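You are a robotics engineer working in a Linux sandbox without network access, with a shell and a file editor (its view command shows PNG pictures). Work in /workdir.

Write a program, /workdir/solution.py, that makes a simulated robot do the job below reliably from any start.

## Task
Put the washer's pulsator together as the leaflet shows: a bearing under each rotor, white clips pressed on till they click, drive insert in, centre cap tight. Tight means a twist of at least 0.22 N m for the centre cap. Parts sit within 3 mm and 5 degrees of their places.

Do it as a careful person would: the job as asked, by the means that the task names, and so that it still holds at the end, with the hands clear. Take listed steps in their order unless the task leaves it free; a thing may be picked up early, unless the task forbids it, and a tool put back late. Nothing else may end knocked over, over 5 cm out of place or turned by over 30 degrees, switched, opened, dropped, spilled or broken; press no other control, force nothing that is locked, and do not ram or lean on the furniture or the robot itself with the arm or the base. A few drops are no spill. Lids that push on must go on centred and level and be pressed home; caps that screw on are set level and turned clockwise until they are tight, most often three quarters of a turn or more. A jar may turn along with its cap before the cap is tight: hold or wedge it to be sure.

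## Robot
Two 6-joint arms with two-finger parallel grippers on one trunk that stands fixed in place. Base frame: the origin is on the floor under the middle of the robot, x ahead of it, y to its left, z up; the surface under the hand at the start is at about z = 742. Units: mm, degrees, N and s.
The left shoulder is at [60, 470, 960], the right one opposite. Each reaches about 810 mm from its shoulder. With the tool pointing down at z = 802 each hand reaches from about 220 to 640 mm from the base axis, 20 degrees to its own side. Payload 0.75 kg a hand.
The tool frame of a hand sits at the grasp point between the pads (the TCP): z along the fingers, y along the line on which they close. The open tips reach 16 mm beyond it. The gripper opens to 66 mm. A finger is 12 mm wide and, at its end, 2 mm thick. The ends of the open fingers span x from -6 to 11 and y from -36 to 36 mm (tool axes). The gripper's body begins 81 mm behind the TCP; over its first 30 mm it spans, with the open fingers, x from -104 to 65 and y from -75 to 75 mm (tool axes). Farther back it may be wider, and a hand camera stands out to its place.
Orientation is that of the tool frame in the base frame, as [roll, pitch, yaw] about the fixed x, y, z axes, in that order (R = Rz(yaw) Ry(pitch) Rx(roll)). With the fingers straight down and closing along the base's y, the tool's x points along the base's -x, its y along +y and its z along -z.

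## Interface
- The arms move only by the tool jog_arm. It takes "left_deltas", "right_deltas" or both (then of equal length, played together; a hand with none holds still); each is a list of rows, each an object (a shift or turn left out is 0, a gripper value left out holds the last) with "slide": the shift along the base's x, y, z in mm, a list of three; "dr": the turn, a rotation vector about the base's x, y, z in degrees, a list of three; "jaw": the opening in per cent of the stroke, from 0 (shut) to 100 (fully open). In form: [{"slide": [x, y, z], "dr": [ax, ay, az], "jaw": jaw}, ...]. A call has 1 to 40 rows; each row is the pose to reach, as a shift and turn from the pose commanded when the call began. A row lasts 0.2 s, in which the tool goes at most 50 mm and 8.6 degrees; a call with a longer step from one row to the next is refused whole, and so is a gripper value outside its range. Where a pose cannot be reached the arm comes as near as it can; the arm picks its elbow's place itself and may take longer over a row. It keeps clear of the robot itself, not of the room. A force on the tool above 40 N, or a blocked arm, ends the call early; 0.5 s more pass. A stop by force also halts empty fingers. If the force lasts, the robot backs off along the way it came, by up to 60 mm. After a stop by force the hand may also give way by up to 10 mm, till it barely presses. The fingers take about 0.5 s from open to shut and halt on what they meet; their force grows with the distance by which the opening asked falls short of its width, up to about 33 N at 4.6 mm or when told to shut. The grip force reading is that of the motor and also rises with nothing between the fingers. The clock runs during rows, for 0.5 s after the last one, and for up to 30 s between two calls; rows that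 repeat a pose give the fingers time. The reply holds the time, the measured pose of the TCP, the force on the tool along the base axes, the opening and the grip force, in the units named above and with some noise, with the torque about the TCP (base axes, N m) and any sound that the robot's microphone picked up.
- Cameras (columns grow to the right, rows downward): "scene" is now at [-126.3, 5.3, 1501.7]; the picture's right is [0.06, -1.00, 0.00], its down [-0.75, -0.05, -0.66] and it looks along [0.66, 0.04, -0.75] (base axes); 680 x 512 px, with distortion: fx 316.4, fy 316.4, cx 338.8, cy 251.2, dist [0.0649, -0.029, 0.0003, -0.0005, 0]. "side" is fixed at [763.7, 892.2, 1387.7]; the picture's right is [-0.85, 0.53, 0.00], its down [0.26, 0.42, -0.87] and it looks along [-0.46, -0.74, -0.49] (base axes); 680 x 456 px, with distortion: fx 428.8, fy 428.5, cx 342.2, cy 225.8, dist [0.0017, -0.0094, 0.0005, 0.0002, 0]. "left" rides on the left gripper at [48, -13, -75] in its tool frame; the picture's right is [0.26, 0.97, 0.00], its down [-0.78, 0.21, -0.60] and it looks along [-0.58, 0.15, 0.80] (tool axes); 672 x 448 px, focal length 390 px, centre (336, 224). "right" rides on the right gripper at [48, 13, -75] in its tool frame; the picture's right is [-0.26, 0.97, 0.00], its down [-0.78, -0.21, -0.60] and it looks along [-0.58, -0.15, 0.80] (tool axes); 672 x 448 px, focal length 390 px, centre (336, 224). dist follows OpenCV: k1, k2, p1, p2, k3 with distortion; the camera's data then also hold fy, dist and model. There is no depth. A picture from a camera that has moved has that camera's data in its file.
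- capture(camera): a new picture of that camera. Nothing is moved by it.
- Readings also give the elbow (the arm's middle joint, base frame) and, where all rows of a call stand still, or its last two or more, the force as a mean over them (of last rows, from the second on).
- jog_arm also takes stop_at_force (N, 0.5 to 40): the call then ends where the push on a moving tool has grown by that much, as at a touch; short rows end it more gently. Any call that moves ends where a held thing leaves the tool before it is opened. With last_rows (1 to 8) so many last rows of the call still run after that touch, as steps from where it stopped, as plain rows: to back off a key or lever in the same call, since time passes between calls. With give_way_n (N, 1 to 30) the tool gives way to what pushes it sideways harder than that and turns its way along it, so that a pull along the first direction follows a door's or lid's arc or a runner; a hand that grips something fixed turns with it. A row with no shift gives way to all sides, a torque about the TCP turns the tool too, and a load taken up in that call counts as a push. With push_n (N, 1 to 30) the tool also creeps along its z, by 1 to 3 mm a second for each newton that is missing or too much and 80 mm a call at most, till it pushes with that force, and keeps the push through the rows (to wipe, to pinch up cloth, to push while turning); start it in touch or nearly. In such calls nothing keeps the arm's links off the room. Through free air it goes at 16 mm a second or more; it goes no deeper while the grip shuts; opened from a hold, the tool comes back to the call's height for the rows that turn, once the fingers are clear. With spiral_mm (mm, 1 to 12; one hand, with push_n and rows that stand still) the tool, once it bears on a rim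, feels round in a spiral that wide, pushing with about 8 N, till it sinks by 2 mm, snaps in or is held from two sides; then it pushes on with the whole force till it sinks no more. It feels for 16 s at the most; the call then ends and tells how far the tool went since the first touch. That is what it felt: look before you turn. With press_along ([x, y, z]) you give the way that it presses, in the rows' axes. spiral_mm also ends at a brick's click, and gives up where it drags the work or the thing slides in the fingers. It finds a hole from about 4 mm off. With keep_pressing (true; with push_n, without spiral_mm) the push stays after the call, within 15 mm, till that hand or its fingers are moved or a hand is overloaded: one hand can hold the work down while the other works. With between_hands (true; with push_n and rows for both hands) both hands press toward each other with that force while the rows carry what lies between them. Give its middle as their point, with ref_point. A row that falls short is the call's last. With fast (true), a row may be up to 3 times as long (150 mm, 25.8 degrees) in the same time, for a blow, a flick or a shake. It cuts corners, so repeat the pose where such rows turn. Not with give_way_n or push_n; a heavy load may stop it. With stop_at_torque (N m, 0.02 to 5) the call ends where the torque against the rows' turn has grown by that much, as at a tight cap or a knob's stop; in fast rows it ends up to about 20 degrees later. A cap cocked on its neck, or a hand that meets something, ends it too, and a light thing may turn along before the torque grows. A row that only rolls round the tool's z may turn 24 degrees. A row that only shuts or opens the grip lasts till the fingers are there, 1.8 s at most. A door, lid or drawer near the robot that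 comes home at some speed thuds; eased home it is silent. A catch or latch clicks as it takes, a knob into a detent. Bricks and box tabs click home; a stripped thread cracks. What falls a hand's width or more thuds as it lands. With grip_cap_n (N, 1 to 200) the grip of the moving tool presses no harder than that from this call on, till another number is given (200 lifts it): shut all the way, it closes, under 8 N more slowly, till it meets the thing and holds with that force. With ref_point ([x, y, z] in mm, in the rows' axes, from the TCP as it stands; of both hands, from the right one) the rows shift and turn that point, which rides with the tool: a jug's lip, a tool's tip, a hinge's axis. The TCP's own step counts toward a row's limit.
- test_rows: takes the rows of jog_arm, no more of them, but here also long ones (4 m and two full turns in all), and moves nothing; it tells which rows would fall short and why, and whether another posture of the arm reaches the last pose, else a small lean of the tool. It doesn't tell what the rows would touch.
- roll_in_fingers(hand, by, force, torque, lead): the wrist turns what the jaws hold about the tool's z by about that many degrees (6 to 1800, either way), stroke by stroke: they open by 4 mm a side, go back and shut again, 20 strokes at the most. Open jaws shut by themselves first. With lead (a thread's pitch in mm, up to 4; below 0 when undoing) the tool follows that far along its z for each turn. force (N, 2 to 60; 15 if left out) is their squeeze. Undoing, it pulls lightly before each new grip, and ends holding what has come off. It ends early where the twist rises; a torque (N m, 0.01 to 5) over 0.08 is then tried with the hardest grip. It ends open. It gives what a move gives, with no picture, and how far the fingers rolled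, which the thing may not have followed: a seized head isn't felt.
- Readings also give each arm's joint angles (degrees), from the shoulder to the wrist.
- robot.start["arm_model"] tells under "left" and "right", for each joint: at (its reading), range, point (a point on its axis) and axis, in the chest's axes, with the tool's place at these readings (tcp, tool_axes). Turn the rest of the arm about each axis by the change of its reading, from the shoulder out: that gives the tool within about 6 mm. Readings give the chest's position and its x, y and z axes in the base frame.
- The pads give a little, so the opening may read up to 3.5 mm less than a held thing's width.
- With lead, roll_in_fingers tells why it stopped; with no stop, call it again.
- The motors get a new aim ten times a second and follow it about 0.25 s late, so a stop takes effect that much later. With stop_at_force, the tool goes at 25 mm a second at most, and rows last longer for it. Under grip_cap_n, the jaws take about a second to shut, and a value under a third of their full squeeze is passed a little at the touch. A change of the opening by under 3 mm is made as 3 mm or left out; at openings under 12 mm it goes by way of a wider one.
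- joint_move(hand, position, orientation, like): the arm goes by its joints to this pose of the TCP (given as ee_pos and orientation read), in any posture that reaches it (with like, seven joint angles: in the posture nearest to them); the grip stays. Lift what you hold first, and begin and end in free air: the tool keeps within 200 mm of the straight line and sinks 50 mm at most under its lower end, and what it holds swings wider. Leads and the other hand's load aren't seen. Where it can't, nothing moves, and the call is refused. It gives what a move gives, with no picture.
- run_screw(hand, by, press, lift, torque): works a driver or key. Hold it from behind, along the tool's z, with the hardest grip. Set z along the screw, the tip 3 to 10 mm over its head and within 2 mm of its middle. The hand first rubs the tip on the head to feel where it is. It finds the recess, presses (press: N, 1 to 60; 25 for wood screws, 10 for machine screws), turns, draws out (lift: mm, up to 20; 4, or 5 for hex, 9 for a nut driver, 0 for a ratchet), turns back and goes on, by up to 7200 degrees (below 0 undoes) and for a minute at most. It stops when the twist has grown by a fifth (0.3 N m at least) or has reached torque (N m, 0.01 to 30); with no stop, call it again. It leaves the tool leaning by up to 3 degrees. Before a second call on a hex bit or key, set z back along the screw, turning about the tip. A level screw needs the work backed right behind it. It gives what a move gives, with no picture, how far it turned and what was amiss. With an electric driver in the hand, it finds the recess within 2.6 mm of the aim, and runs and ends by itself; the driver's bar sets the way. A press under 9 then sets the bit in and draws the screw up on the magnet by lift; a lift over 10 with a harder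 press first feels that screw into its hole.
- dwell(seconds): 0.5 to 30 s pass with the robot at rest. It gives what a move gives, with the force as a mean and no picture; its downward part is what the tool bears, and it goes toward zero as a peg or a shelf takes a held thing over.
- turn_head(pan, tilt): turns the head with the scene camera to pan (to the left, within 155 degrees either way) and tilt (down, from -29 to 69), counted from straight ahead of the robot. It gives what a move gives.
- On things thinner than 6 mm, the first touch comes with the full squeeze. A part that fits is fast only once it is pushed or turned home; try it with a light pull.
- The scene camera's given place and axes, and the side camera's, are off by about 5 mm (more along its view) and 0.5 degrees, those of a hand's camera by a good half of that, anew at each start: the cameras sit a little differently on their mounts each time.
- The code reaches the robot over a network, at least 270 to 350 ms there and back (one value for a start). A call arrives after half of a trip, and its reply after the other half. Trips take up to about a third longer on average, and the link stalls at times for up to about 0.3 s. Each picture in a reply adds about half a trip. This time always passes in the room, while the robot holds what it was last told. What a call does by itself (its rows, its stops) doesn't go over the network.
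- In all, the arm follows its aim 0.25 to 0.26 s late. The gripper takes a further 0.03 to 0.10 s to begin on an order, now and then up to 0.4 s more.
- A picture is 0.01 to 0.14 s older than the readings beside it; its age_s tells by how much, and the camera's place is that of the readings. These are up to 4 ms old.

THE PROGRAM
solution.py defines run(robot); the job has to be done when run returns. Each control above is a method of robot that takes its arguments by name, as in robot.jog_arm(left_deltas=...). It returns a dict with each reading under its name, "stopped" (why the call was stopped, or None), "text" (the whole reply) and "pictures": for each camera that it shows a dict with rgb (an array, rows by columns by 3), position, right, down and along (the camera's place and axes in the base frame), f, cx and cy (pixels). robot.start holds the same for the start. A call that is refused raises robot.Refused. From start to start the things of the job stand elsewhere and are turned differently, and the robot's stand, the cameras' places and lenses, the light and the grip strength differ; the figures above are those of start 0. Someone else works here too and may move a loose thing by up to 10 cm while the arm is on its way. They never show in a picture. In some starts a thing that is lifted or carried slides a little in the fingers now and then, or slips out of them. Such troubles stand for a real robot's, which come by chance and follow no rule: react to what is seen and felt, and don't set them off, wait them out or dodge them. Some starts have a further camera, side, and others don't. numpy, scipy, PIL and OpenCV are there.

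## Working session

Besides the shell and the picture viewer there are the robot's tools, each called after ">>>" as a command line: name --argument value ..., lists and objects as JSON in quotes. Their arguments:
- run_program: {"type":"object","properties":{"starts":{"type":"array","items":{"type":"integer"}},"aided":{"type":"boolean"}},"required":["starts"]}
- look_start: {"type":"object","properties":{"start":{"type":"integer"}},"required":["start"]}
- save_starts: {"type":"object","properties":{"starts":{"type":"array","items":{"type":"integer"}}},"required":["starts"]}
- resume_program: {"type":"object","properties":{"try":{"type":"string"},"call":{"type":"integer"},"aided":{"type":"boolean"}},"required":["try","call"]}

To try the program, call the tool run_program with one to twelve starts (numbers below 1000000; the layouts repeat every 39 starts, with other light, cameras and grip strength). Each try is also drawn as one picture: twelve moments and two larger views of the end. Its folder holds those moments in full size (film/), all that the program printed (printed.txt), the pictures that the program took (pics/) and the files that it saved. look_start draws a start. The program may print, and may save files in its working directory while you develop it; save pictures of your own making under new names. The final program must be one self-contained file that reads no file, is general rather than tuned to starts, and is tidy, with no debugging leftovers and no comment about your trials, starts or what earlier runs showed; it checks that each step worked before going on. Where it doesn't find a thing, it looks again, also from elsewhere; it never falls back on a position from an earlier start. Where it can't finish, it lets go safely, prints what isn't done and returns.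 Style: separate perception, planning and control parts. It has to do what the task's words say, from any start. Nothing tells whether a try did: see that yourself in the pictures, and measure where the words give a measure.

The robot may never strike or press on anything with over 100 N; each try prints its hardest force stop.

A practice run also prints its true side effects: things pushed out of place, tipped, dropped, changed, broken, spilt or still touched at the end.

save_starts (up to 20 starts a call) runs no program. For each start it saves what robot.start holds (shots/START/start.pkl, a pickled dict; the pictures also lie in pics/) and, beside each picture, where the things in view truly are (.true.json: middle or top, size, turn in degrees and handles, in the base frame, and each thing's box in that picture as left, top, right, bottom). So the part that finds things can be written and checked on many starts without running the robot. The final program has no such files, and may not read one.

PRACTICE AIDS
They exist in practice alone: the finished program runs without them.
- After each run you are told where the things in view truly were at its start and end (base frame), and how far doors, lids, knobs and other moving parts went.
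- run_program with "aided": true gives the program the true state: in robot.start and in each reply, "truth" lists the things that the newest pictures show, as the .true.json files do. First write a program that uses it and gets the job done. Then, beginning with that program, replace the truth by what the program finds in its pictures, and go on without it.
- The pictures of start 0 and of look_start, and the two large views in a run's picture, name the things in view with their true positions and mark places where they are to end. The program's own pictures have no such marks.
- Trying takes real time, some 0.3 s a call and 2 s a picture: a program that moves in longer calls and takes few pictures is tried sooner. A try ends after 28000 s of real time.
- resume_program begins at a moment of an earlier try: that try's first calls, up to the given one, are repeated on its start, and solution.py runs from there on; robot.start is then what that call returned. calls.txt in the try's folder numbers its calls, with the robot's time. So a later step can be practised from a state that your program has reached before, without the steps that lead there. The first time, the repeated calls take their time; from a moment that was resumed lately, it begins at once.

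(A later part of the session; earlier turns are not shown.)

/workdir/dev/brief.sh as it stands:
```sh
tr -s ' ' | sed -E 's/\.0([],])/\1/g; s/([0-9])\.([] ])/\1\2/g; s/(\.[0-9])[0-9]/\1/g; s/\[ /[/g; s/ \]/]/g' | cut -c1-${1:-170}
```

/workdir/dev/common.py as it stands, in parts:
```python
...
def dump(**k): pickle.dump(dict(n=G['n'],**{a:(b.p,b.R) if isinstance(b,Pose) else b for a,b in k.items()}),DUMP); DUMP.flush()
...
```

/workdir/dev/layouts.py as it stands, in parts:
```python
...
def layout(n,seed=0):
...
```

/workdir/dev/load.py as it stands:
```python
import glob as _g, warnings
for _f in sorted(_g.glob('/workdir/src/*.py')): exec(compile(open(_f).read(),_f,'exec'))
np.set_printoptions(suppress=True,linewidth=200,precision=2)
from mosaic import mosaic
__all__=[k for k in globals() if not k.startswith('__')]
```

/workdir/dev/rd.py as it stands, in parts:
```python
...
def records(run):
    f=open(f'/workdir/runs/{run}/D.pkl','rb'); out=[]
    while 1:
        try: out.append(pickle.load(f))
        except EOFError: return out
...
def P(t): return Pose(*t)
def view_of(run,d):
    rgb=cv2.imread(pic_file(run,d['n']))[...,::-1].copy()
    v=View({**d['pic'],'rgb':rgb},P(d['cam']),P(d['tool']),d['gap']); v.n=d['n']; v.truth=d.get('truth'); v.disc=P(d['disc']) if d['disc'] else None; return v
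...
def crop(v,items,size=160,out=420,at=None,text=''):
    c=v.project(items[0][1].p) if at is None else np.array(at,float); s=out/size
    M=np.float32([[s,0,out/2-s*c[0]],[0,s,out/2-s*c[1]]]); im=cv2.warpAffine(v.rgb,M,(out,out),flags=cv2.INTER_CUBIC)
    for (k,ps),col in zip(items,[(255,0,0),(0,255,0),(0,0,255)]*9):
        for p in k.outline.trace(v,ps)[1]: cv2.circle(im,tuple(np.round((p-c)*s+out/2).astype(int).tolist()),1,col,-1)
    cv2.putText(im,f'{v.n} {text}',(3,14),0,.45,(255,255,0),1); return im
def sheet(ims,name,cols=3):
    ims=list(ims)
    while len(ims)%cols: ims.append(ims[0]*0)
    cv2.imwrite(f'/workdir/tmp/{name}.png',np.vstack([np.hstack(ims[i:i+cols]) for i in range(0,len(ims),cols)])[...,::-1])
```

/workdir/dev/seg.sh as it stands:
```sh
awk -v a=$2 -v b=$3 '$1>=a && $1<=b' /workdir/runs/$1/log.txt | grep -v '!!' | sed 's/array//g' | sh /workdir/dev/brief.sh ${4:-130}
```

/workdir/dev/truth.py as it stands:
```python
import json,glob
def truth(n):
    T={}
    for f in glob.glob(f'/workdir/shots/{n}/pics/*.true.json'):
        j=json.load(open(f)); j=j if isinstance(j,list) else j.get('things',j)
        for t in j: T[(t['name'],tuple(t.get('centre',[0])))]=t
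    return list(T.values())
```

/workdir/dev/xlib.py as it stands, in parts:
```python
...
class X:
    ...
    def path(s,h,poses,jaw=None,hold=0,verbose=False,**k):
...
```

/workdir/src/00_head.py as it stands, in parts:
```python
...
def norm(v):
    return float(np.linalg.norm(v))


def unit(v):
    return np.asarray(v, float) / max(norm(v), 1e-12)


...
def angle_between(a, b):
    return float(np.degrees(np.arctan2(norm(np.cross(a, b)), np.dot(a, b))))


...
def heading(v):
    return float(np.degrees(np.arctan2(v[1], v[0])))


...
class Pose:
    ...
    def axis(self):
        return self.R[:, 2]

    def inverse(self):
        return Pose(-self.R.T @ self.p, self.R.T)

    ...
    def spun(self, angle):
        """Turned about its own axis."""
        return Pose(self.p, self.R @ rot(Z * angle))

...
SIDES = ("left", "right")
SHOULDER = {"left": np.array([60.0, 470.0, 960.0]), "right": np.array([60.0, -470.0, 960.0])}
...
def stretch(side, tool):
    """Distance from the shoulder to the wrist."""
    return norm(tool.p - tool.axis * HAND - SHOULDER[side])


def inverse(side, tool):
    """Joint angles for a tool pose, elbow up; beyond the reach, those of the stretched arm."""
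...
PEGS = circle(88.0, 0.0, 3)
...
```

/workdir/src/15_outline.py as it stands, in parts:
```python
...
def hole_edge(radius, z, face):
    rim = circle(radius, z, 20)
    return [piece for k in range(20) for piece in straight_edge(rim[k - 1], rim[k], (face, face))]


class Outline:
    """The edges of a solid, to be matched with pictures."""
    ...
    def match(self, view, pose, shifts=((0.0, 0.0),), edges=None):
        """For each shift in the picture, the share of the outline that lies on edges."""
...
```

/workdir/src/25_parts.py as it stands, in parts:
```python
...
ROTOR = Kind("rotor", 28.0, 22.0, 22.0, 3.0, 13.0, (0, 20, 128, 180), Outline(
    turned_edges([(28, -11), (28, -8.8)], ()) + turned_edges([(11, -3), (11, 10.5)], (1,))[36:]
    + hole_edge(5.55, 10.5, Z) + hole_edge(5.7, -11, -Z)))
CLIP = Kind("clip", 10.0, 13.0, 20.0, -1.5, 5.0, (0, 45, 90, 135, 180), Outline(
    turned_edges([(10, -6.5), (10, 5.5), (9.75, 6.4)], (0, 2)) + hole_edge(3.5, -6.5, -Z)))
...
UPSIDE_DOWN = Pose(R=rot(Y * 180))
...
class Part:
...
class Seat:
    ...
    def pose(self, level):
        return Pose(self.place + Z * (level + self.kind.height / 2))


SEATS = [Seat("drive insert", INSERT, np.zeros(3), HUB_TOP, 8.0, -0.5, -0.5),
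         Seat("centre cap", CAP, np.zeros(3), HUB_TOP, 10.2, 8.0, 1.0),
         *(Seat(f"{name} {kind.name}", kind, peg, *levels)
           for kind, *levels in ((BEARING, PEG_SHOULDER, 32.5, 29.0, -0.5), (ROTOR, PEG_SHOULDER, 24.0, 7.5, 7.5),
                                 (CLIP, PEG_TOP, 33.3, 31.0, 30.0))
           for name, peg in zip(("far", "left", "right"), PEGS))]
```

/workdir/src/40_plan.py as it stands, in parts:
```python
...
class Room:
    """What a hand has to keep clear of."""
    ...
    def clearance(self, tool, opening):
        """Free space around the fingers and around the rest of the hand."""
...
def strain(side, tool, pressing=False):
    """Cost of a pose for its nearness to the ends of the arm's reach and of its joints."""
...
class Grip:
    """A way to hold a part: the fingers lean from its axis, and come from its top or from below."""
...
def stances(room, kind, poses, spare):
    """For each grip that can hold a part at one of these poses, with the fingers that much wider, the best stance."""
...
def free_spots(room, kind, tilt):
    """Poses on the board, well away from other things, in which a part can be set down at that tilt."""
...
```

```bash
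cd /workdir && cat dev/common.py dev/t_plan.py dev/layouts.py dev/tw.py
```

```text
import pickle, time
np.set_printoptions(suppress=True,linewidth=200,precision=2)
LOG=open('log.txt','w'); DUMP=open('D.pkl','wb'); G={'n':0,'truth':None,'t':0}
def log(*a): print(f"{G['n']:4d}",*[round(x,2) if isinstance(x,float) else x for x in a],file=LOG,flush=True)
def dump(**k): pickle.dump(dict(n=G['n'],**{a:(b.p,b.R) if isinstance(b,Pose) else b for a,b in k.items()}),DUMP); DUMP.flush()
def _wrap():
    call,look=Link.call,Arm.look
    def c(self,name,**k):
        G['n']+=1; r=call(self,name,**k)
        if name=='capture': G['truth']=r.get('truth')
        else:
            G['t']=r.get('t',G['t'])
            extra=[l for l in r['text'].split('\n') if l and not l.startswith(('left_','right_','chest','head','t:','stops so far')) and 'joints allow' not in l]
            if extra: log('  !!',extra)
        return r
    def l(self):
        v=look(self); v.n=G['n']
        dump(tag='look',side=self.side,q=self.q,pic={k:x for k,x in v.picture.items() if k!='rgb'},cam=v.pose,tool=v.tool,gap=v.opening,truth=G['truth'],disc=self.calibration.disc); return v
    Link.call,Arm.look=c,l
_wrap()
NAMES={'rotor bearing':BEARING,'small rotor':ROTOR,'rotor clip':CLIP,'drive insert':INSERT,'centre cap':CAP}
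def true_near(kind,p):
    l=[t for t in G['truth'] or [] if NAMES.get(t['name']) is kind]
    if not l: return None
    t=min(l,key=lambda t:norm(t['centre']-p)); return t['centre'],t['yaw'],t.get('tilt',0),t['foot_top_z']
def rel(ps,ref): d=ref.inverse()@ps; return d.p,rotvec(d.R)
def true_disc():
    for t in G['truth'] or []:
        if t['name']=='pulsator disc': G['disc']=Pose(t['centre'][:2]+[t['foot_top_z'][0]+23.6],rot(Z*(t['yaw']+90)))
    return G.get('disc')
def true_on(seat):
    d=true_disc()
    if d is None: return None
    t=true_near(seat.kind,d@seat.place)
    return t and (d.inverse()@np.array(t[0])-seat.pose(0).p,t[2])
def log_part(tag,part,disc):
    if part is None: return log(tag,None)
    t=true_near(part.kind,part.pose.p); dump(tag='fit',kind=part.kind.name,pose=part.pose,what=tag)
    log(tag,part.kind.name,(disc.inverse()@part.pose.p).round(),'tilt',round(angle_between(part.pose.axis,Z)),part.match,t and ('err',(true_disc()@disc.inverse()@part.pose.p-t[0]).round(),t[2]))
def log_hand(kind,v,e,kept,moved,took):
    t=true_near(kind,e.p)
    log('hand',(kept.p-e.p)@v.tool.R,kind.outline.match(v,kept)[0],'MOVED' if took else 'free',(moved.p-e.p)@v.tool.R,rotvec(moved.R@e.R.T)@v.tool.R,kind.outline.match(v,moved)[0],'gap',v.opening,t and ((t[0]-e.p).round(1),t[2]))
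    dump(tag='fit',kind=kind.name,pose=moved if took else kept,what='hand',expected=e)
def finish(w,todo):
    if w.disc is not None:
        w.look_at(w.disc.p,260,slant=35)
        for s in SEATS: log('END',s.name,true_on(s))
    log('RESULT',[s.name for s in todo],G['t'])
def resumed(robot,done=0):
    r=robot.dwell(seconds=0.5); G['n']+=3
    r['pictures']={s:robot.capture(camera=s)['pictures'][s] for s in SIDES}; robot.start=r
    w=Workplace(robot); w.find_disc()
    for s in SEATS[:done]: w.fitted[s]=Part(s.kind,w.disc@s.pose(s.home))
    return w,Fitter(w)
from layouts import *
import time,sys
for n in map(int,sys.argv[1:]):
    td,parts=layout(n); out=[]; fitted=[]; t0=time.time()
    for seat in SEATS:
        cands=[p for p in parts if p.kind is seat.kind]
        goal=td@seat.pose(max(seat.home,seat.entered-4) if seat.kind in (BEARING,) else seat.home)
        room=lambda but:Room(td,[p for p in parts+fitted if p is not but])
        if cands:
            s=''
            for step in range(5):
                tr=cheapest(filter(None,(plan_transfer(room(p),p,goal,0) for p in cands)))
                if tr is None or tr.cost>REGRIP_COST: tr=cheapest(filter(None,(plan_transfer(room(p),p,goal,3) for p in cands)))
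                if tr is None: s+=f'FAIL{[(td.inverse()@p.pose.p).round().tolist()+[round(angle_between(p.pose.axis,Z))] for p in cands]}'; parts.remove(cands[0]); break
                s+=f"{tr.grip.side[0].upper()}{tr.grip.lean}{'b' if tr.grip.from_below else ''}{'c' if tr.grip.on_corners else ''}:{tr.cost:.0f}"+('' if tr.final else f'>{round(angle_between(tr.end.pose.axis,Z))}>')
                if tr.final: parts.remove(tr.part); break
                tr.part.pose=tr.end.pose; cands=[tr.part]
        else: s='-'
        if seat.kind in (BEARING,CLIP):
            pr=plan_press(room(None),seat.kind,td@(seat.place+Z*(seat.mouth+seat.kind.height)),td@(seat.place+Z*(seat.home+seat.kind.height)))
            s+='/NOPRESS' if pr is None else f'/{pr[0][0]}{round(angle_between(pr[1].axis,-Z))}'
        if seat.kind is CAP:
            st=plan_strokes(room(None),td@seat.pose(0)); s+='/NOSTROKE' if st is None else f'/{st[0].side[0]}{st[0].lean}x{5*len(st[1])}'
        fitted.append(Part(seat.kind,td@seat.pose(seat.home))); out.append(s)
    print(n,' '.join(out),f'{time.time()-t0:.0f}s',flush=True)
from load import *
from truth import truth
NAMES={'rotor bearing':BEARING,'small rotor':ROTOR,'rotor clip':CLIP,'drive insert':INSERT,'centre cap':CAP}
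def layout(n,seed=0):
    rng=np.random.default_rng(seed+n)
    T=truth(n); b=[t for t in T if t['name']=='pulsator parts board'][0]; td=Pose(b['centre'][:2]+[b['foot_top_z'][0]+40],rot(Z*(b['yaw']+90)))
    parts=[]
    for t in T:
        if t['name'] not in NAMES: continue
        k=NAMES[t['name']]; tilt=t.get('tilt',0); l=td.inverse()@np.array(t['centre'])
        if tilt in (0,180): R=rot(Z*(t['yaw']+30))@rot(Y*tilt)
        elif abs(tilt-90)<3: R=rot(Z*(t['yaw']+rng.choice([90,-90])))@rot(Y*90)@rot(Z*(30 if k.six_sided else 0))
        else:
            d=np.abs(l[:2])-BOARD_HALF; i=d.argmax(); o=np.zeros(3); o[i]=np.sign(l[i])
            R=rot(Z*heading(td.R@o))@rot(Y*tilt)
        parts.append(Part(k,Pose(t['centre'],R)))
    return td,parts
import glob,re,sys,numpy as np
for d in sorted(glob.glob(f'/workdir/runs/{sys.argv[1]}_*')):
    S=[]
    for l in open(d+'/log.txt'):
        if ' stroke ' in l: S.append([])
        if ' twist ' in l: v=[float(x) for x in re.findall(r'-?\d+\.\d*',l)]; S[-1].append((v[0],v[-1],np.hypot(v[1],v[2]),np.hypot(v[4],v[5])))
        if S and ('TROUBLE' in l or 'on seat' in l): break
    if not S: continue
    a=np.array(sum(S,[])); print(d[-3:],len(S),'x',len(S[0]),'free twist',a[:-3,0].min(),a[:-3,0].max(),'lag',a[:-3,1].max(),'F',a[:-3,2].max().round(),'last',a[-3:,0],a[-3:,1].round(1),'off',a[-3:,3].round())
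```

```bash
cd /workdir && python3 dev/tw.py 032; grep -E " twist | stroke " runs/032_start84/log.txt | head -40 | cut -c1-110
```

```text
t78 7 x 7 free twist -0.02 0.09 lag 0.6 F 15.0 last [0.22 0.67 0.81] [1.2 2.7 3.6] off [1. 2. 2.]
t79 7 x 7 free twist 0.03 0.13 lag 0.78 F 12.0 last [0.1  0.45 0.44] [0.1 1.9 2. ] off [1. 1. 1.]
t80 8 x 6 free twist 0.01 0.79 lag 3.21 F 23.0 last [0.3  0.64 0.48] [1.6 2.4 1.7] off [5. 8. 8.]
t81 13 x 3 free twist 0.04 0.23 lag 1.46 F 18.0 last [0.31 0.82 0.69] [-0.2  3.   1.5] off [4. 2. 2.]
t82 10 x 4 free twist -0.0 0.26 lag 1.37 F 13.0 last [0.21 0.44 0.66] [0.6 1.5 1.6] off [1. 1. 6.]
t83 7 x 7 free twist 0.03 0.15 lag 0.88 F 15.0 last [0.28 0.53 0.67] [0.9 2.2 2.4] off [1. 1. 1.]
t84 7 x 7 free twist 0.03 0.15 lag 0.8 F 13.0 last [0.23 0.76 0.23] [1.2 3.3 0.8] off [1. 4. 9.]
t85 7 x 7 free twist 0.01 0.14 lag 0.61 F 19.0 last [0.05 0.72 0.9 ] [0.2 3.2 3.5] off [1. 1. 3.]
t87 10 x 5 free twist 0.05 0.44 lag 2.03 F 15.0 last [0.41 0.7  0.47] [1.1 3.4 2.2] off [2. 4. 2.]
t88 7 x 7 free twist 0.01 0.9 lag 3.78 F 14.0 last [0.34 0.67 0.17] [1.2 2.  0. ] off [ 5.  7. 19.]
t90 7 x 7 free twist 0.03 0.2 lag 0.69 F 16.0 last [0.06 1.12 0.89] [0.7 4.1 3.3] off [0. 0. 8.]
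t93 11 x 4 free twist 0.0 0.23 lag 1.7 F 15.0 last [0.23 0.33 0.99] [0.4 2.  2.7] off [0. 0. 3.]
 253 stroke 52.2 [ 0.38  0.26 -1.03]
 254   twist 0.06 [-2.9  2.2  1.4] [ 0.47 -0.61 -1.19] 0.37
 255   twist 0.06 [-1.1 -0.4  1.3] [ 0.27 -0.5  -1.33] 0.12
 256   twist 0.11 [ 6.6 -5.9 -1.7] [ 0.25 -0.47 -1.69] 0.3
 257   twist 0.11 [ 6.5 -7.4 -2.5] [-0.18 -0.47 -1.79] 0.17
 258   twist 0.12 [ 7.2 -7.4 -2.4] [-0.4  -0.45 -1.78] 0.18
 259   twist 0.03 [ 4.6 -6.1 -2.3] [-0.21 -0.55 -2.19] 0.23
 260   twist 0.04 [ 6.  -6.2 -2.8] [-0.4  -0.37 -2.33] 0.3
 264 stroke 52.2 [ 1.16 -0.25 -0.36]
 265   twist 0.12 [-3.4  3.1  1.3] [ 0.18 -0.74 -0.36] 0.66
 266   twist 0.08 [-1.8  0.3  1.7] [ 0.26 -1.3  -0.6 ] 0.14
 267   twist 0.14 [ 8.4 -8.4 -0.2] [-0.29 -1.58 -1.04] 0.42
 268   twist 0.12 [ 7.2 -9.1 -0.2] [-1.02 -1.48 -1.14] 0.03
 269   twist 0.07 [ 4.1 -6.4 -0.5] [-1.21 -1.43 -1.4 ] -0.07
 270   twist 0.11 [ 4.9 -6.8  1. ] [-1.62 -1.24 -1.5 ] 0.37
 271   twist 0.04 [ 4.1 -6.5  0.1] [-2.   -0.57 -1.72] 0.39
 275 stroke 51.6 [-0.34 -0.04  0.18]
 276   twist 0.08 [-5.2  3.8  2.6] [-0.51 -0.12  0.27] 0.41
 277   twist 0.08 [-4.7  3.6  2.8] [-0.33 -0.49 -0.1 ] 0.19
 278   twist 0.15 [ 5.9 -5.9  0.9] [-0.75 -0.47 -0.47] 0.34
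 279   twist 0.11 [ 6.1 -6.   1.2] [-0.9  -0.41 -0.56] 0.41
 280   twist 0.12 [ 5.7 -7.2 -0.6] [-0.9  -0.73 -1.09] 0.18
 281   twist 0.08 [ 4.7 -5.5 -0.6] [-0.58 -0.44 -1.2 ] 0.36
 282   twist 0.09 [ 5.5 -5.3  0.7] [-0.88 -0.35 -1.24] 0.48
 286 stroke 51.3 [ 0.87  0.26 -0.55]
 287   twist 0.09 [-3.3  3.4  3. ] [ 0.58 -0.37 -0.5 ] 0.45
 288   twist 0.07 [-1.8  1.5  2.1] [ 0.46 -1.03 -0.89] 0.33
 289   twist 0.11 [ 8.7 -8.5  0.1] [-0.37 -1.41 -0.95] 0.5
 290   twist 0.08 [ 7.7 -8.6  0.5] [-1.15 -1.61 -1.43] 0.16
 291   twist 0.15 [ 3.2 -5.  -0.2] [-1.21 -1.53 -1.42] 0.3
 292   twist 0.09 [ 6.7 -7.2  0.3] [-1.82 -0.97 -1.78] 0.36
 293   twist 0.09 [ 2.8 -3.9  0.5] [-1.9  -0.54 -1.95] 0.38
 297 stroke 51.3 [-1.34 -0.05  0.06]
 298   twist 0.04 [-4.9  3.7  4.1] [-0.72 -0.14  0.07] 0.59
 299   twist 0.04 [-4.1  2.   5. ] [-0.32 -0.17 -0.03] 0.32
 300   twist 0.09 [ 6.  -5.5  0.5] [-0.52  0.05 -0.35] 0.33
 301   twist 0.12 [ 7.5 -6.6  0.7] [-0.29 -0.09 -0.73] 0.25
 302   twist 0.13 [ 7.3 -7.1 -0.3] [-0.07 -0.21 -0.9 ] 0.44
 303   twist 0.04 [ 6.9 -8.8  0.4] [ 0.03  0.04 -1.37] -0.14
 304   twist 0.06 [ 3.  -4.6 -0.8] [ 0.12 -0.54 -1.45] 0.4
```

```bash
cd /workdir && for s in 80 84 87 88; do echo == $s; awk '/ stroke | twist /{print} /on seat centre/{n++; if(n==2) exit} /TROUBLE/{exit}' runs/032_start$s/log.txt | tail -9 | cut -c1-90; done
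```

```text
== 80
 316   twist 0.09 [-10.2  -9.4   3.5] [-0.73 -1.03 -0.07] 0.73
 317   twist 0.08 [ -8.8 -10.8   4.9] [-0.6  -1.23 -0.22] 0.51
 318   twist 0.1 [-10.9 -11.2   4.4] [-0.13 -1.13 -0.39] 0.5
 322 stroke 51.6 [ 0.41 -0.84 -0.29]
 323   twist 0.23 [10.2  9.2  0.6] [-0.47 -1.26 -0.3 ] 0.81
 324   twist 0.79 [5.8 4.3 2.4] [-1.16 -2.59 -0.79] 3.21
 325   twist 0.3 [-0.6  1.1  0.4] [-3.18 -3.27 -0.88] 1.65
 326   twist 0.64 [-16.6 -16.9   8. ] [-7.73 -1.93 -1.14] 2.45
 327   twist 0.48 [-12.8 -10.4   3.6] [-7.82  2.09 -1.9 ] 1.7
== 84
 310   twist 0.08 [-7.2  5.5  3.5] [-0.23 -0.59 -0.92] 0.4
 311   twist 0.07 [ 9.2 -8.3 -1. ] [-0.75 -0.58 -1.43] 0.2
 312   twist 0.12 [ 9.6 -8.8 -0.7] [-1.13 -0.91 -1.44] 0.04
 313   twist 0.11 [ 3.5 -4.4 -0.4] [-1.   -0.93 -1.82] 0.8
 314   twist 0.11 [ 7.9 -9.8  0. ] [-1.39 -0.43 -1.99] 0.05
 315   twist 0.23 [ 4.8 -6.2  0.2] [-1.37 -0.61 -1.99] 1.18
 319 stroke 51.6 [0.28 0.26 1.07]
 320   twist 0.76 [ 2.  -1.7 -0.1] [ 4.07 -1.27  1.38] 3.28
 321   twist 0.23 [ 7.6 -9.4  1.4] [ 5.09 -7.06  1.64] 0.81
== 87
 314   twist 0.13 [ 5.2 -9.1 -1.7] [-0.12  0.    0.14] 0.3
 315   twist 0.09 [ 6.9 -9.2 -2.5] [-0.95  0.52  0.01] 2.03
 316   twist 0.08 [-6.   4.6  3.7] [-1.57  0.81 -0.46] 1.34
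 317   twist 0.15 [-6.8  5.4  4.7] [-1.54  0.48 -0.34] 0.23
 318   twist 0.44 [-9.7  4.7  3. ] [-1.71  0.82 -0.77] 0.08
 322 stroke 52.6 [-0.86  0.11  0.2 ]
 323   twist 0.41 [ 2.2 -6.1  1.2] [-1.89  0.63 -0.47] 1.12
 324   twist 0.7 [-1.5 -2.5  1.5] [-3.5   2.09 -1.19] 3.42
 325   twist 0.47 [-11.8  10.7   7.6] [-1.6   1.71 -0.55] 2.24
== 88
 334   twist 0.11 [ 7.  -7.4  0. ] [-0.51  0.16 -1.07] 0.31
 335   twist 0.11 [ 7.6 -6.8  0.7] [-0.62  0.35 -1.02] 0.33
 336   twist 0.11 [ 6.9 -7.9  0.4] [-0.86  0.31 -1.61] 0.28
 337   twist 0.08 [ 7.6 -8.1  0.2] [-0.75  0.48 -1.77] 0.65
 341 stroke 51.7 [-0.43  0.18  0.03]
 342   twist 0.9 [-5.3  2.3  2.3] [ 0.89 -0.33  0.03] 3.78
 343   twist 0.34 [ 11.7 -11.3   0.4] [ 1.41 -5.01  0.04] 1.2
 344   twist 0.67 [ 11.4 -13.6   0.4] [-2.34 -6.42 -0.16] 2.02
 345   twist 0.17 [  2.6 -15.1   0.2] [-11.26 -15.47   0.18] 0.02
```

```bash
cd /workdir && ls runs/032_start84; tail -20 runs/032_start84/printed.txt | cut -c1-300; cd dev; cat > reach.py <<'E'
from layouts import *
for n in range(39):
    td,parts=layout(n)
    r=lambda p:min(norm((p-SHOULDER[s])[:2]) for s in SIDES)
    print(n,td.p.round(),round(heading(td.R[:,0])),'far',round(r(td@PEGS[0])),'hub',round(r(td.p)),len(parts),[(p.kind.name[-6:],round(r(p.pose.p)),round(angle_between(p.pose.axis,Z)),(td.inverse()@p.pose.p).round().astype(int).tolist()) for p in parts if r(p.pose.p)>660 or p.pose.p[0]<230])
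E
python3 reach.py
```

```text
D.pkl
calls.txt
film
film.png
log.txt
pics
printed.txt
solution.py
solution.py:150: RuntimeWarning: invalid value encountered in arccos
  upper = np.degrees(np.arccos((UPPER_ARM ** 2 + span ** 2 - FOREARM ** 2) / (2 * UPPER_ARM * span)))
solution.py:151: RuntimeWarning: invalid value encountered in arccos
  lower = np.degrees(np.arccos((FOREARM ** 2 + span ** 2 - UPPER_ARM ** 2) / (2 * FOREARM * span)))
centre cap: the left arm stopped: stopped in row 6 (left hand): the held thing left the tool; the commanded pose is now the measured one
centre cap: the disc is no longer where it was
centre cap: the left arm stopped: stopped in row 1 (left hand): the held thing left the tool; the commanded pose is now the measured one
centre cap: the disc is no longer where it was
centre cap: the left arm stopped: stopped in row 5 (left hand): the held thing left the tool; the commanded pose is now the measured one
centre cap: the left arm stopped: stopped in row 1 (left hand): the held thing left the tool; the commanded pose is now the measured one
centre cap: the disc is no longer where it was
centre cap: the left arm stopped: stopped in row 5 (left hand): the held thing left the tool; the commanded pose is now the measured one
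centre cap: the disc is no longer where it was
centre cap: the left arm stopped: stopped in row 1 (left hand): the held thing left the tool; the commanded pose is now the measured one
Stopped: the centre cap could not be fitted. Not done: centre cap, far bearing, left bearing, right bearing, far rotor, left rotor, right rotor, far clip, left clip, right clip.
0 [461. -11. 782.] -12 far 657 hub 609 11 [('rotor', 687, 24, [165, 189, -18]), ('clip', 231, 180, [-191, -327, -33])]
1 [477. 140. 774.] 12 far 592 hub 532 11 [('rotor', 161, 15, [-180, 390, -22])]
2 [475. -53. 770.] -4 far 649 hub 588 11 []
3 [524.   5. 788.] -1 far 723 hub 657 11 [('clip', 725, 0, [184, 149, -33])]
4 [494.   2. 782.] -12 far 690 hub 638 11 []
5 [445. 212. 777.] 9 far 531 hub 463 11 [('insert', 665, 0, [92, -286, -14])]
6 [397. 175. 772.] 13 far 504 hub 448 11 [('rotor', 152, 0, [-131, 286, -17]), ('re cap', 695, 0, [145, -201, -13])]
7 [492.  82. 776.] -1 far 650 hub 581 11 []
8 [456. 326. 786.] 34 far 478 hub 421 8 [('clip', 755, 0, [116, -321, -21]), ('re cap', 711, 0, [154, -245, -12])]
9 [499.   6. 776.] -10 far 699 hub 639 11 []
10 [469. 130. 772.] -3 far 605 hub 532 11 []
11 [473.  66. 778.] 4 far 640 hub 578 11 []
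12 [472.  28. 779.] 7 far 660 hub 604 11 []
13 [442.  -2. 773.] 15 far 648 hub 604 11 [('rotor', 204, 0, [-138, 383, -17])]
14 [455.  28. 789.] 11 far 642 hub 593 11 []
15 [539. -20. 788.] -5 far 719 hub 657 11 []
16 [465.  41. 775.] -10 far 663 hub 590 11 []
17 [492. -25. 774.] -2 far 682 hub 620 11 []
18 [500.  68. 773.] -10 far 672 hub 596 11 [('clip', 684, 0, [191, -175, -33])]
19 [553. -75. 784.] -3 far 700 hub 632 11 [('earing', 675, 0, [82, 215, -20]), ('rotor', 672, 0, [121, 321, -17])]
20 [457. -81. 778.] -4 far 618 hub 556 11 []
21 [486.  34. 784.] -12 far 685 hub 610 11 []
22 [490. 151. 777.] 0 far 608 hub 535 11 [('clip', 682, 0, [159, -277, -21])]
23 [519.  31. 775.] 3 far 698 hub 635 11 []
24 [509.  52. 771.] 5 far 676 hub 613 11 []
25 [526. 144. 781.] 7 far 637 hub 569 11 [('re cap', 671, 0, [112, -383, -13])]
26 [483. 146. 778.] -3 far 607 hub 533 11 []
27 [484.  37. 784.] 8 far 662 hub 606 11 [('insert', 662, 0, [134, -221, -14])]
28 [419. 142. 784.] 14 far 540 hub 486 11 []
29 [433.  36. 785.] 6 far 627 hub 572 11 []
30 [422. -13. 780.] -6 far 635 hub 583 11 []
31 [501.  33. 770.] -10 far 695 hub 621 11 [('rotor', 679, 25, [163, 263, -18]), ('clip', 678, 0, [188, -156, -33])]
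32 [451. -44. 786.] -12 far 628 hub 578 11 []
33 [476. -47. 788.] -12 far 645 hub 593 11 []
34 [486. 106. 787.] 3 far 627 hub 560 11 []
35 [523.  79. 779.] -5 far 680 hub 606 11 []
36 [497. 142. 788.] 3 far 617 hub 546 11 [('clip', 662, 0, [50, -176, -22])]
37 [443.   8. 788.] -8 far 662 hub 600 11 []
38 [512.  79. 780.] 3 far 664 hub 598 11 []
```

```bash
cd /workdir && grep -nE "inspect|TROUBLE|==" runs/032_start78/log.txt | cut -c1-150 | awk 'NR<=24'; grep -c search runs/032_start78/log.txt;  grep -E "search|TROUBLE" runs/032_start78/log.txt | tail -14 | cut -c1-100
```

```text
4:  37 inspect centre cap [  -3. -330.  -13.] tilt 0 0.94 ('err', array([-2., -0., -1.]), 0)
5:  39 inspect clip [  62. -458.  -31.] tilt 90 0.73 ('err', array([-2., -1., -1.]), 90)
6:  41 inspect clip [  61. -456.  -30.] tilt 90 0.54 ('err', array([-2.,  1., -1.]), 90)
7:  43 inspect None
8:  46 inspect None
9:  48 inspect clip [-192. -327.  -33.] tilt 180 0.85 ('err', array([-2., -1., -0.]), 180)
11:  53 inspect None
12:  56 inspect clip [ 265. -142.  -28.] tilt 131 0.52 ('err', array([90., 23.,  4.]), 0)
13:  59 inspect clip [ 245. -140.  -28.] tilt 129 0.52 ('err', array([71., 29.,  5.]), 0)
14:  61 inspect clip [ 256. -152.  -30.] tilt 90 0.56 ('err', array([80., 15.,  3.]), 0)
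15:  64 inspect None
16:  67 inspect clip [ 179. -184.  -34.] tilt 0 0.91 ('err', array([-2., -0., -1.]), 0)
17:  69 inspect drive insert [ -53. -451.  -30.] tilt 90 0.74 ('err', array([-2., -0., -1.]), 90)
18:  71 inspect drive insert [ -52. -452.  -30.] tilt 90 0.69 ('err', array([-2., -1., -1.]), 90)
20:  75 inspect None
21:  78 inspect None
22:  80 inspect None
23:  82 inspect None
25:  87 inspect None
26:  89 inspect None
27:  91 inspect None
28:  93 inspect None
31: 101 inspect None
32: 103 inspect None
32
 873 search [ 140. -360.  -20.] 300 True
 875 search [-130. -390.  -20.] 268 True
 886 search [-130.  300.  -20.] 247 True
 890 search [140. 270. -20.] 202 True
 965 TROUBLE no rotor was found within reach
 974 TROUBLE no rotor was found within reach
 983 TROUBLE no rotor was found within reach
 992 TROUBLE no rotor was found within reach
1001 TROUBLE no rotor was found within reach
1010 TROUBLE no rotor was found within reach
1019 TROUBLE no rotor was found within reach
1028 TROUBLE no rotor was found within reach
1037 TROUBLE no rotor was found within reach
1046 TROUBLE no rotor was found within reach
```

```bash
cd /workdir && grep -E "inspect (rotor|bear|centre)|TROUBLE|==" runs/032_start78/log.txt | cut -c1-150 | head -32; sh dev/seg.sh 032_start78 890 966 120 | grep inspect
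```

```text
  37 inspect centre cap [  -3. -330.  -13.] tilt 0 0.94 ('err', array([-2., -0., -1.]), 0)
 110 inspect rotor [166. 189. -16.] tilt 24 0.8 ('err', array([-0., -0.,  2.]), 24)
 112 inspect rotor [166. 189. -16.] tilt 24 0.81 ('err', array([-0., -0.,  1.]), 24)
 141 inspect bearing [ 80. 216. -17.] tilt 2 0.89 ('err', array([0., 1., 2.]), 0)
 147 inspect bearing [ -9. 216. -18.] tilt 0 0.85 ('err', array([ 1., -0.,  0.]), 0)
 149 inspect bearing [-100.  216.  -18.] tilt 0 0.92 ('err', array([0., 1., 0.]), 0)
 163 inspect rotor [-115.  373.  -15.] tilt 0 0.88 ('err', array([0., 0., 1.]), 0)
 167 inspect rotor [106. 411. -16.] tilt 0 0.89 ('err', array([ 2.,  0., -0.]), 0)
 167 == drive insert right -50 10.47 False 569.6
 194 == drive insert left -10 0.0 True 631.5
 228 == centre cap right -20 6.08 False 698.5
 255 inspect centre cap [ -72. -166.  -11.] tilt 0 0.96 ('err', array([-2.,  1.,  0.]), 0)
 255 == centre cap left -15 0.05 True 755.7
 258 TROUBLE the centre cap is no longer where it was
 271 inspect centre cap [   6. -200.  -12.] tilt 0 0.94 ('err', array([-0., -1., -1.]), 0)
 271 == centre cap left -35 0.47 True 801.1
 389 == far bearing left -30 0.3 True 1039.8
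 426 TROUBLE the disc is no longer where it was
 499 TROUBLE the disc is no longer where it was
 544 TROUBLE the disc is no longer where it was
 629 TROUBLE the disc is no longer where it was
 671 inspect bearing [ 77. 217. -19.] tilt 0 0.79 ('err', array([ 1.,  1., -0.]), 0)
 703 inspect bearing [-13. 215. -18.] tilt 2 0.9 ('err', array([0., 1., 1.]), 0)
 703 == left bearing left -10 0.0 True 1851.8
 773 == right bearing left -20 0.09 True 1981.4
 866 inspect rotor [164. 192. -17.] tilt 23 0.79 ('err', array([1., 1., 1.]), 23)
 868 inspect rotor [164. 192. -17.] tilt 22 0.82 ('err', array([1., 1., 1.]), 23)
 888 inspect rotor [-121.  372.  -16.] tilt 0 0.87 ('err', array([ 1.,  1., -0.]), 0)
 892 inspect rotor [ 99. 413. -17.] tilt 0 0.88 ('err', array([ 1.,  0., -1.]), 0)
 897 == far rotor left -30 0.3 True 2306.3
 931 == left rotor left -40 0.93 True 2367.3
 965 TROUBLE no rotor was found within reach
 892 inspect rotor [99 413 -17] tilt 0 0.8 ('err', ([1., 0., -1]), 0)
 894 inspect None
 897 inspect None
```

```bash
cd /workdir/dev && cat > t78.py <<'E'
from rd import *
R=records('032_start78')
f=[r for r in R if r.get('tag')=='fit' and r['kind']=='rotor' and r['what']=='inspect' and r['n']==868][0]
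disc=P([r for r in R if r.get('tag')=='look' and r['n']==868][0]['disc'])
part=Part(ROTOR,P(f['pose'])); print(part.pose.p,part.pose.axis,disc.p)
room=Room(disc,[Part(s.kind,disc@s.pose(s.home)) for s in SEATS[:7]])
st=stances(room,ROTOR,[part.pose],12)
print([(g.side,g.lean,round(s.cost,1)) for g,s in st.items()])
for lean in range(-70,-30,5):
  g=Grip('left',ROTOR,lean)
  for spin in range(0,360,15):
    t=part.pose.spun(spin)@g.tool
    if stretch('left',t)<600: print(lean,spin,round(stretch('left',t)),inverse('left',t).round(),np.round(room.clearance(t,34)),round(strain('left',t),1))
print([(g.side,g.lean,round(s.cost,1)) for g,s in stances(room,ROTOR,free_spots(room,ROTOR,0),14).items() if g.side=='left'])
E
python3 t78.py
```

```text
[762.34 320.8  753.17] [ 0.37 -0.08  0.92] [559.23 170.67 770.12]
[('left', -70, np.float64(2.4)), ('left', 65, np.float64(1.4)), ('left', 70, np.float64(1.7)), ('left', 75, np.float64(1.4)), ('left', 80, np.float64(2.6))]
-70 150 574 [  -6.   67.   49.  -49.   28. -124.] [10.  8.] 1.2
-70 165 561 [ -11.   63.   55.  -13.   14. -166.] [10.  7.] inf
-70 180 567 [-16.  65.  52.  43.  22. 132.] [ 10. -17.] 1.0
-70 195 590 [-21.  73.  37.  52.  42. 118.] [  7. -30.] inf
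-65 150 585 [  -6.   69.   42.  -36.   35. -137.] [10. 20.] inf
-65 165 573 [ -11.   65.   49.   -8.   24. -171.] [10. 12.] inf
-65 180 579 [-16.  67.  46.  29.  30. 146.] [10. -4.] 1.3
-60 150 597 [  -6.   73.   30.  -27.   45. -147.] [10. 29.] inf
-60 165 586 [ -11.   68.   40.   -5.   35. -174.] [10. 19.] inf
-60 180 592 [-16.  70.  36.  21.  40. 154.] [10.  2.] inf
[('left', -55, np.float64(1.3)), ('left', -50, np.float64(0.0)), ('left', -45, np.float64(0.0)), ('left', -40, np.float64(0.0)), ('left', -35, np.float64(0.0)), ('left', -30, np.float64(0.0)), ('left', -25, np.float64(0.0)), ('left', -20, np.float64(0.0)), ('left', -15, np.float64(0.0)), ('left', -10, np.float64(0.0)), ('left', -5, np.float64(0.0)), ('left', 0, np.float64(0.0)), ('left', 5, np.float64(0.0)), ('left', 10, np.float64(0.0)), ('left', 15, np.float64(0.0)), ('left', 20, np.float64(0.0)), ('left', 25, np.float64(0.0)), ('left', 30, np.float64(0.0)), ('left', 35, np.float64(0.0)), ('left', 40, np.float64(0.0)), ('left', 45, np.float64(0.0)), ('left', 50, np.float64(0.0)), ('left', 55, np.float64(0.0))]
```

```bash
cd /workdir && for d in runs/032_*; do echo $d $(grep calibrated $d/log.txt | grep right | sed 's/\] .*/]/' | cut -c1-60); done; sh dev/seg.sh 032_start78 389 640 130 | grep -vE "come down|hand|again|grasp" | head -40
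```

```text
runs/032_start78 33 calibrated right 5 [559.06 170.52 770.42] 461 calibrated right 5 [559.57 170.64 770.31] 534 calibrated right 5 [559.87 171.05 770.41] 579 calibrated right 5 [559.17 170.36 770.53] 664 calibrated right 5 [559.23 170.67 770.12]
runs/032_start79 33 calibrated right 5 [472.67 139.33 770.13] 763 calibrated right 5 [473.15 138.91 769.95]
runs/032_start80 33 calibrated right 7 [477.46 -52.93 778.86]
runs/032_start81 33 calibrated right 7 [537.42 4.07 768.26]
runs/032_start82 33 calibrated right 7 [496.95 7.52 768.91]
runs/032_start83 33 calibrated right 5 [444.57 215.99 788.34]
runs/032_start84 33 calibrated right 6 [403.54 169.77 783.11] 366 calibrated right 6 [393.63 191.3 783.11] 427 calibrated right 5 [382.34 213.41 783.33] 489 calibrated right 6 [371.42 236.2 783.65] 549 calibrated right 6 [361.41 260.22 783.18]
runs/032_start85 33 calibrated right 7 [493.29 90.88 781.13] 436 calibrated right 7 [493.07 91.29 780.88] 481 calibrated right 7 [492.79 91.33 781.01] 526 calibrated right 7 [492.58 91.48 781.16] 809 calibrated right 7 [492.32 91.47 781.17]
runs/032_start87 33 calibrated right 7 [496.21 12.98 774.21]
runs/032_start88 33 calibrated right 6 [467.84 129.43 780.64] 552 calibrated right 6 [478.79 138.59 780.57]
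runs/032_start90 33 calibrated right 5 [460.53 124. 773.81] 737 calibrated right 6 [458.81 124.99 774.36]
runs/032_start93 33 calibrated right 7 [536.2 -23.78 770.62]
 389 sight [-0.0 0.3 -0.1] [0.0 -0.0 -0.9]
 389 on seat centre cap 1.3 0.8 0 TRUE (([0 , 0 , 0.9]), 0)
 389 == far bearing left -30 0.3 True 1039.8
 398 gap 24.2
 403 sight [-0.2 0.0 0.0] [-0.0 0.1 -1.0]
 411 lowered 31.3 [0.2 -0.2 6.3] [0.3 -0.0]
 412 nudged 4.0 31.1 [2.5 -1.3 8.5] [0.6 -0.0]
 413 nudged 8.0 30.7 [4.9 -2.3 10.0] [0.3 0.3]
 418 sight [0.0 0.0 0.3] [-0.1 0.0 -1.1]
 418 on seat far bearing 28.1 0.8 0 TRUE (([0.0, 0.8, 27.4]), 1)
 420 pressing left 32.0 0.9
 421 sight none
 423 sight none
 425 sight none
 426 TROUBLE the disc is no longer where it was
 446 calibrated left 7 [562.1 175.4 770.5] [1.1 -0.0 0.0 -2.2 -2.7 -0.4 0.0 -0.0 -3.3 1.9 2.9 -0.1 0.0 -0.0]
 461 calibrated right 5 [559.5 170.6 770.3] [-0 0.3 -0.1 -1.6 -1.2 1.6 0.0 0.2 -0.8 -2.9 -2.2 0.0 0.1 0.0]
 464 sight [-0.0 -0.3 -0.1] [-0.0 -0.0 0.0]
 464 on seat far bearing 28.3 0.8 0 TRUE (([0.0, 0.8, 27.4]), 1)
 465 pressing left 32.0 0.9
 466 sight [-0.4 -0.0 -0.5] [-0.1 -0.1 0.0]
 474 press 6.0 28.8 [-9.4 0.7 7.0] [0.5 -0.1]
 475 press 8.0 28.8 [-7.7 0.5 9.4] [0.5 0.0]
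 476 press 10.0 28.0 [2.1 -0.2 13.9] [0.5 -0.1]
 477 press 10.0 28.0 [3.0 -0.2 13.6] [0.6 -0.1]
 478 press 12.0 27.9 [-3.7 0.6 12.8] [0.5 -0.1]
 479 press 14.0 26.4 [-7.2 -0.0 14.4] [-0.7 -0.5]
 480 press 14.0 26.0 [-7.0 -0.2 15.7] [-0.9 -0.5]
 481 press 16.0 25.6 [-7 0.1 16.4] [-0.8 -0.5]
 482 press 18.0 25.5 [-0.1 -0.2 20.0] [-0.8 -0.3]
 483 press 20.0 25.3 [-0.4 -0.5 23.9] [-0.7 -0.3]
 484 press 22.0 25.3 [-4.6 -0.0 22.7] [-0.6 -0.2]
 485 press 24.0 25.2 [0.0 -0.2 26.4] [-0.5 -0.1]
 486 press 26.0 25.2 [2.2 -0.5 24.7] [-0.5 -0.1]
 487 press 28.0 25.1 [-2.2 -0.1 25.2] [-0.6 0.0]
 488 press 30.0 24.7 [5.6 -0.2 29.1] [-0.8 -0.0]
 489 press 32.0 24.5 [0.3 0.7 30.0] [-0.8 0.2]
 490 press 34.0 23.9 [7.2 -0.5 29.0] [-1.8 0.4]
 491 press 36.0 23.5 [4.5 0.2 31.4] [-1.7 0.5]
 492 STROKE 0 22.9 5.3 False
```

```bash
cd /workdir/dev && cat > t_clip.py <<'E'
from rd import *
import glob
ims=[];rows=[]
for d in sorted(glob.glob('/workdir/runs/032_*')):
    run=os.path.basename(d); R=records(run); last=None
    for r in R:
        if r.get('tag')=='look': last=r
        if r.get('tag')=='fit' and r['kind']=='clip' and r['what'] in('inspect','again','hand'):
            ps=P(r['pose']); cam=P(last['cam'])
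            T=[t for t in last['truth'] or [] if t['name']=='rotor clip' and norm(t['centre']-ps.p)<18]
            if not T: continue
            v=view_of(run,last)
            facing=ps.axis@unit(cam.p-ps.p)
            near=ps@UPSIDE_DOWN if facing>0 else ps
            sc=[max(Outline(hole_edge(rr,-6.5,-Z)).match(v,near,list(product((-1.5,0,1.5),repeat=2)))) for rr in (2.5,2.75,3,3.25,3.5,3.75,4,4.5)]
            rows.append((run[-2:],r['n'],r['what'],round(facing,2),T[0].get('tilt',0),round(angle_between(ps.axis,Z)),np.round(sc,2)))
            ims.append(crop(v,[(CLIP,ps)],size=int(390*36/norm(cam.p-ps.p)),out=150,text=f'{run[-2:]} {max(sc):.2f} {facing:.1f}'))
import pickle; pickle.dump((rows,ims),open('/workdir/tmp/clips.pkl','wb'))
print(len(rows))
o=np.argsort([-max(r[-1]) for r in rows])
for i in o[:30]: print(*rows[i])
sheet([ims[i] for i in o[:48]],'a',8)
E
python3 t_clip.py
```

```text
232
90 1096 again -0.93 180 180 [0.29 0.37 0.59 0.75 0.91 0.96 0.93 0.38]
90 760 inspect -0.91 180 180 [0.91 0.94 0.95 0.96 0.96 0.95 0.92 0.63]
80 884 hand -0.98 180 180 [0.07 0.06 0.22 0.44 0.66 0.91 0.95 0.32]
90 1105 hand -0.97 180 180 [0.02 0.03 0.29 0.43 0.63 0.92 0.95 0.42]
90 1088 inspect -0.89 180 180 [0.47 0.67 0.87 0.92 0.94 0.94 0.87 0.38]
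90 1102 again -0.97 180 180 [0.11 0.21 0.35 0.48 0.76 0.93 0.93 0.32]
81 43 inspect -0.89 180 180 [0.83 0.89 0.91 0.92 0.91 0.83 0.75 0.45]
78 48 inspect -0.82 180 180 [0.85 0.89 0.9  0.92 0.92 0.9  0.82 0.52]
90 1255 hand 0.98 180 0 [0.16 0.31 0.51 0.72 0.92 0.9  0.67 0.24]
90 1242 hand 0.98 180 0 [0.16 0.31 0.49 0.71 0.92 0.91 0.67 0.22]
90 1135 hand 0.98 180 0 [0.19 0.32 0.49 0.77 0.92 0.9  0.65 0.24]
78 854 inspect -0.82 180 180 [0.85 0.89 0.91 0.92 0.91 0.88 0.82 0.56]
90 1229 hand 0.98 180 0 [0.15 0.29 0.51 0.74 0.91 0.91 0.67 0.24]
90 1167 hand 0.98 180 1 [0.18 0.31 0.49 0.76 0.91 0.9  0.63 0.22]
90 1192 hand 0.98 180 0 [0.16 0.31 0.47 0.73 0.91 0.9  0.68 0.24]
90 1154 hand 0.98 180 0 [0.19 0.33 0.5  0.74 0.91 0.9  0.65 0.25]
80 881 again -0.98 180 180 [0.04 0.08 0.26 0.46 0.7  0.9  0.88 0.31]
90 1022 hand 0.99 179 0 [0.34 0.46 0.56 0.71 0.9  0.88 0.65 0.34]
90 1060 hand 0.99 180 0 [0.32 0.45 0.58 0.7  0.9  0.88 0.64 0.33]
90 935 again 0.99 90 90 [0.75 0.85 0.72 0.78 0.9  0.87 0.69 0.37]
90 914 again -0.98 180 180 [0.18 0.21 0.34 0.54 0.81 0.89 0.74 0.27]
90 959 hand 0.99 179 1 [0.33 0.41 0.54 0.68 0.89 0.87 0.64 0.32]
90 941 again 0.99 90 90 [0.51 0.56 0.64 0.56 0.77 0.89 0.65 0.37]
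90 946 hand 0.99 178 0 [0.33 0.4  0.53 0.69 0.89 0.87 0.64 0.33]
90 972 hand 0.99 179 0 [0.34 0.45 0.54 0.69 0.89 0.87 0.66 0.32]
90 1035 hand 0.99 179 0 [0.37 0.49 0.53 0.71 0.89 0.87 0.63 0.34]
90 997 hand 0.99 179 0 [0.34 0.43 0.52 0.69 0.89 0.87 0.66 0.34]
90 1289 hand 0.99 90 83 [0.74 0.64 0.53 0.62 0.79 0.87 0.73 0.42]
90 1077 hand 0.99 175 5 [0.18 0.17 0.25 0.45 0.72 0.87 0.85 0.29]
90 1301 inspect 0.15 90 90 [0.86 0.84 0.83 0.82 0.81 0.8  0.79 0.77]
```

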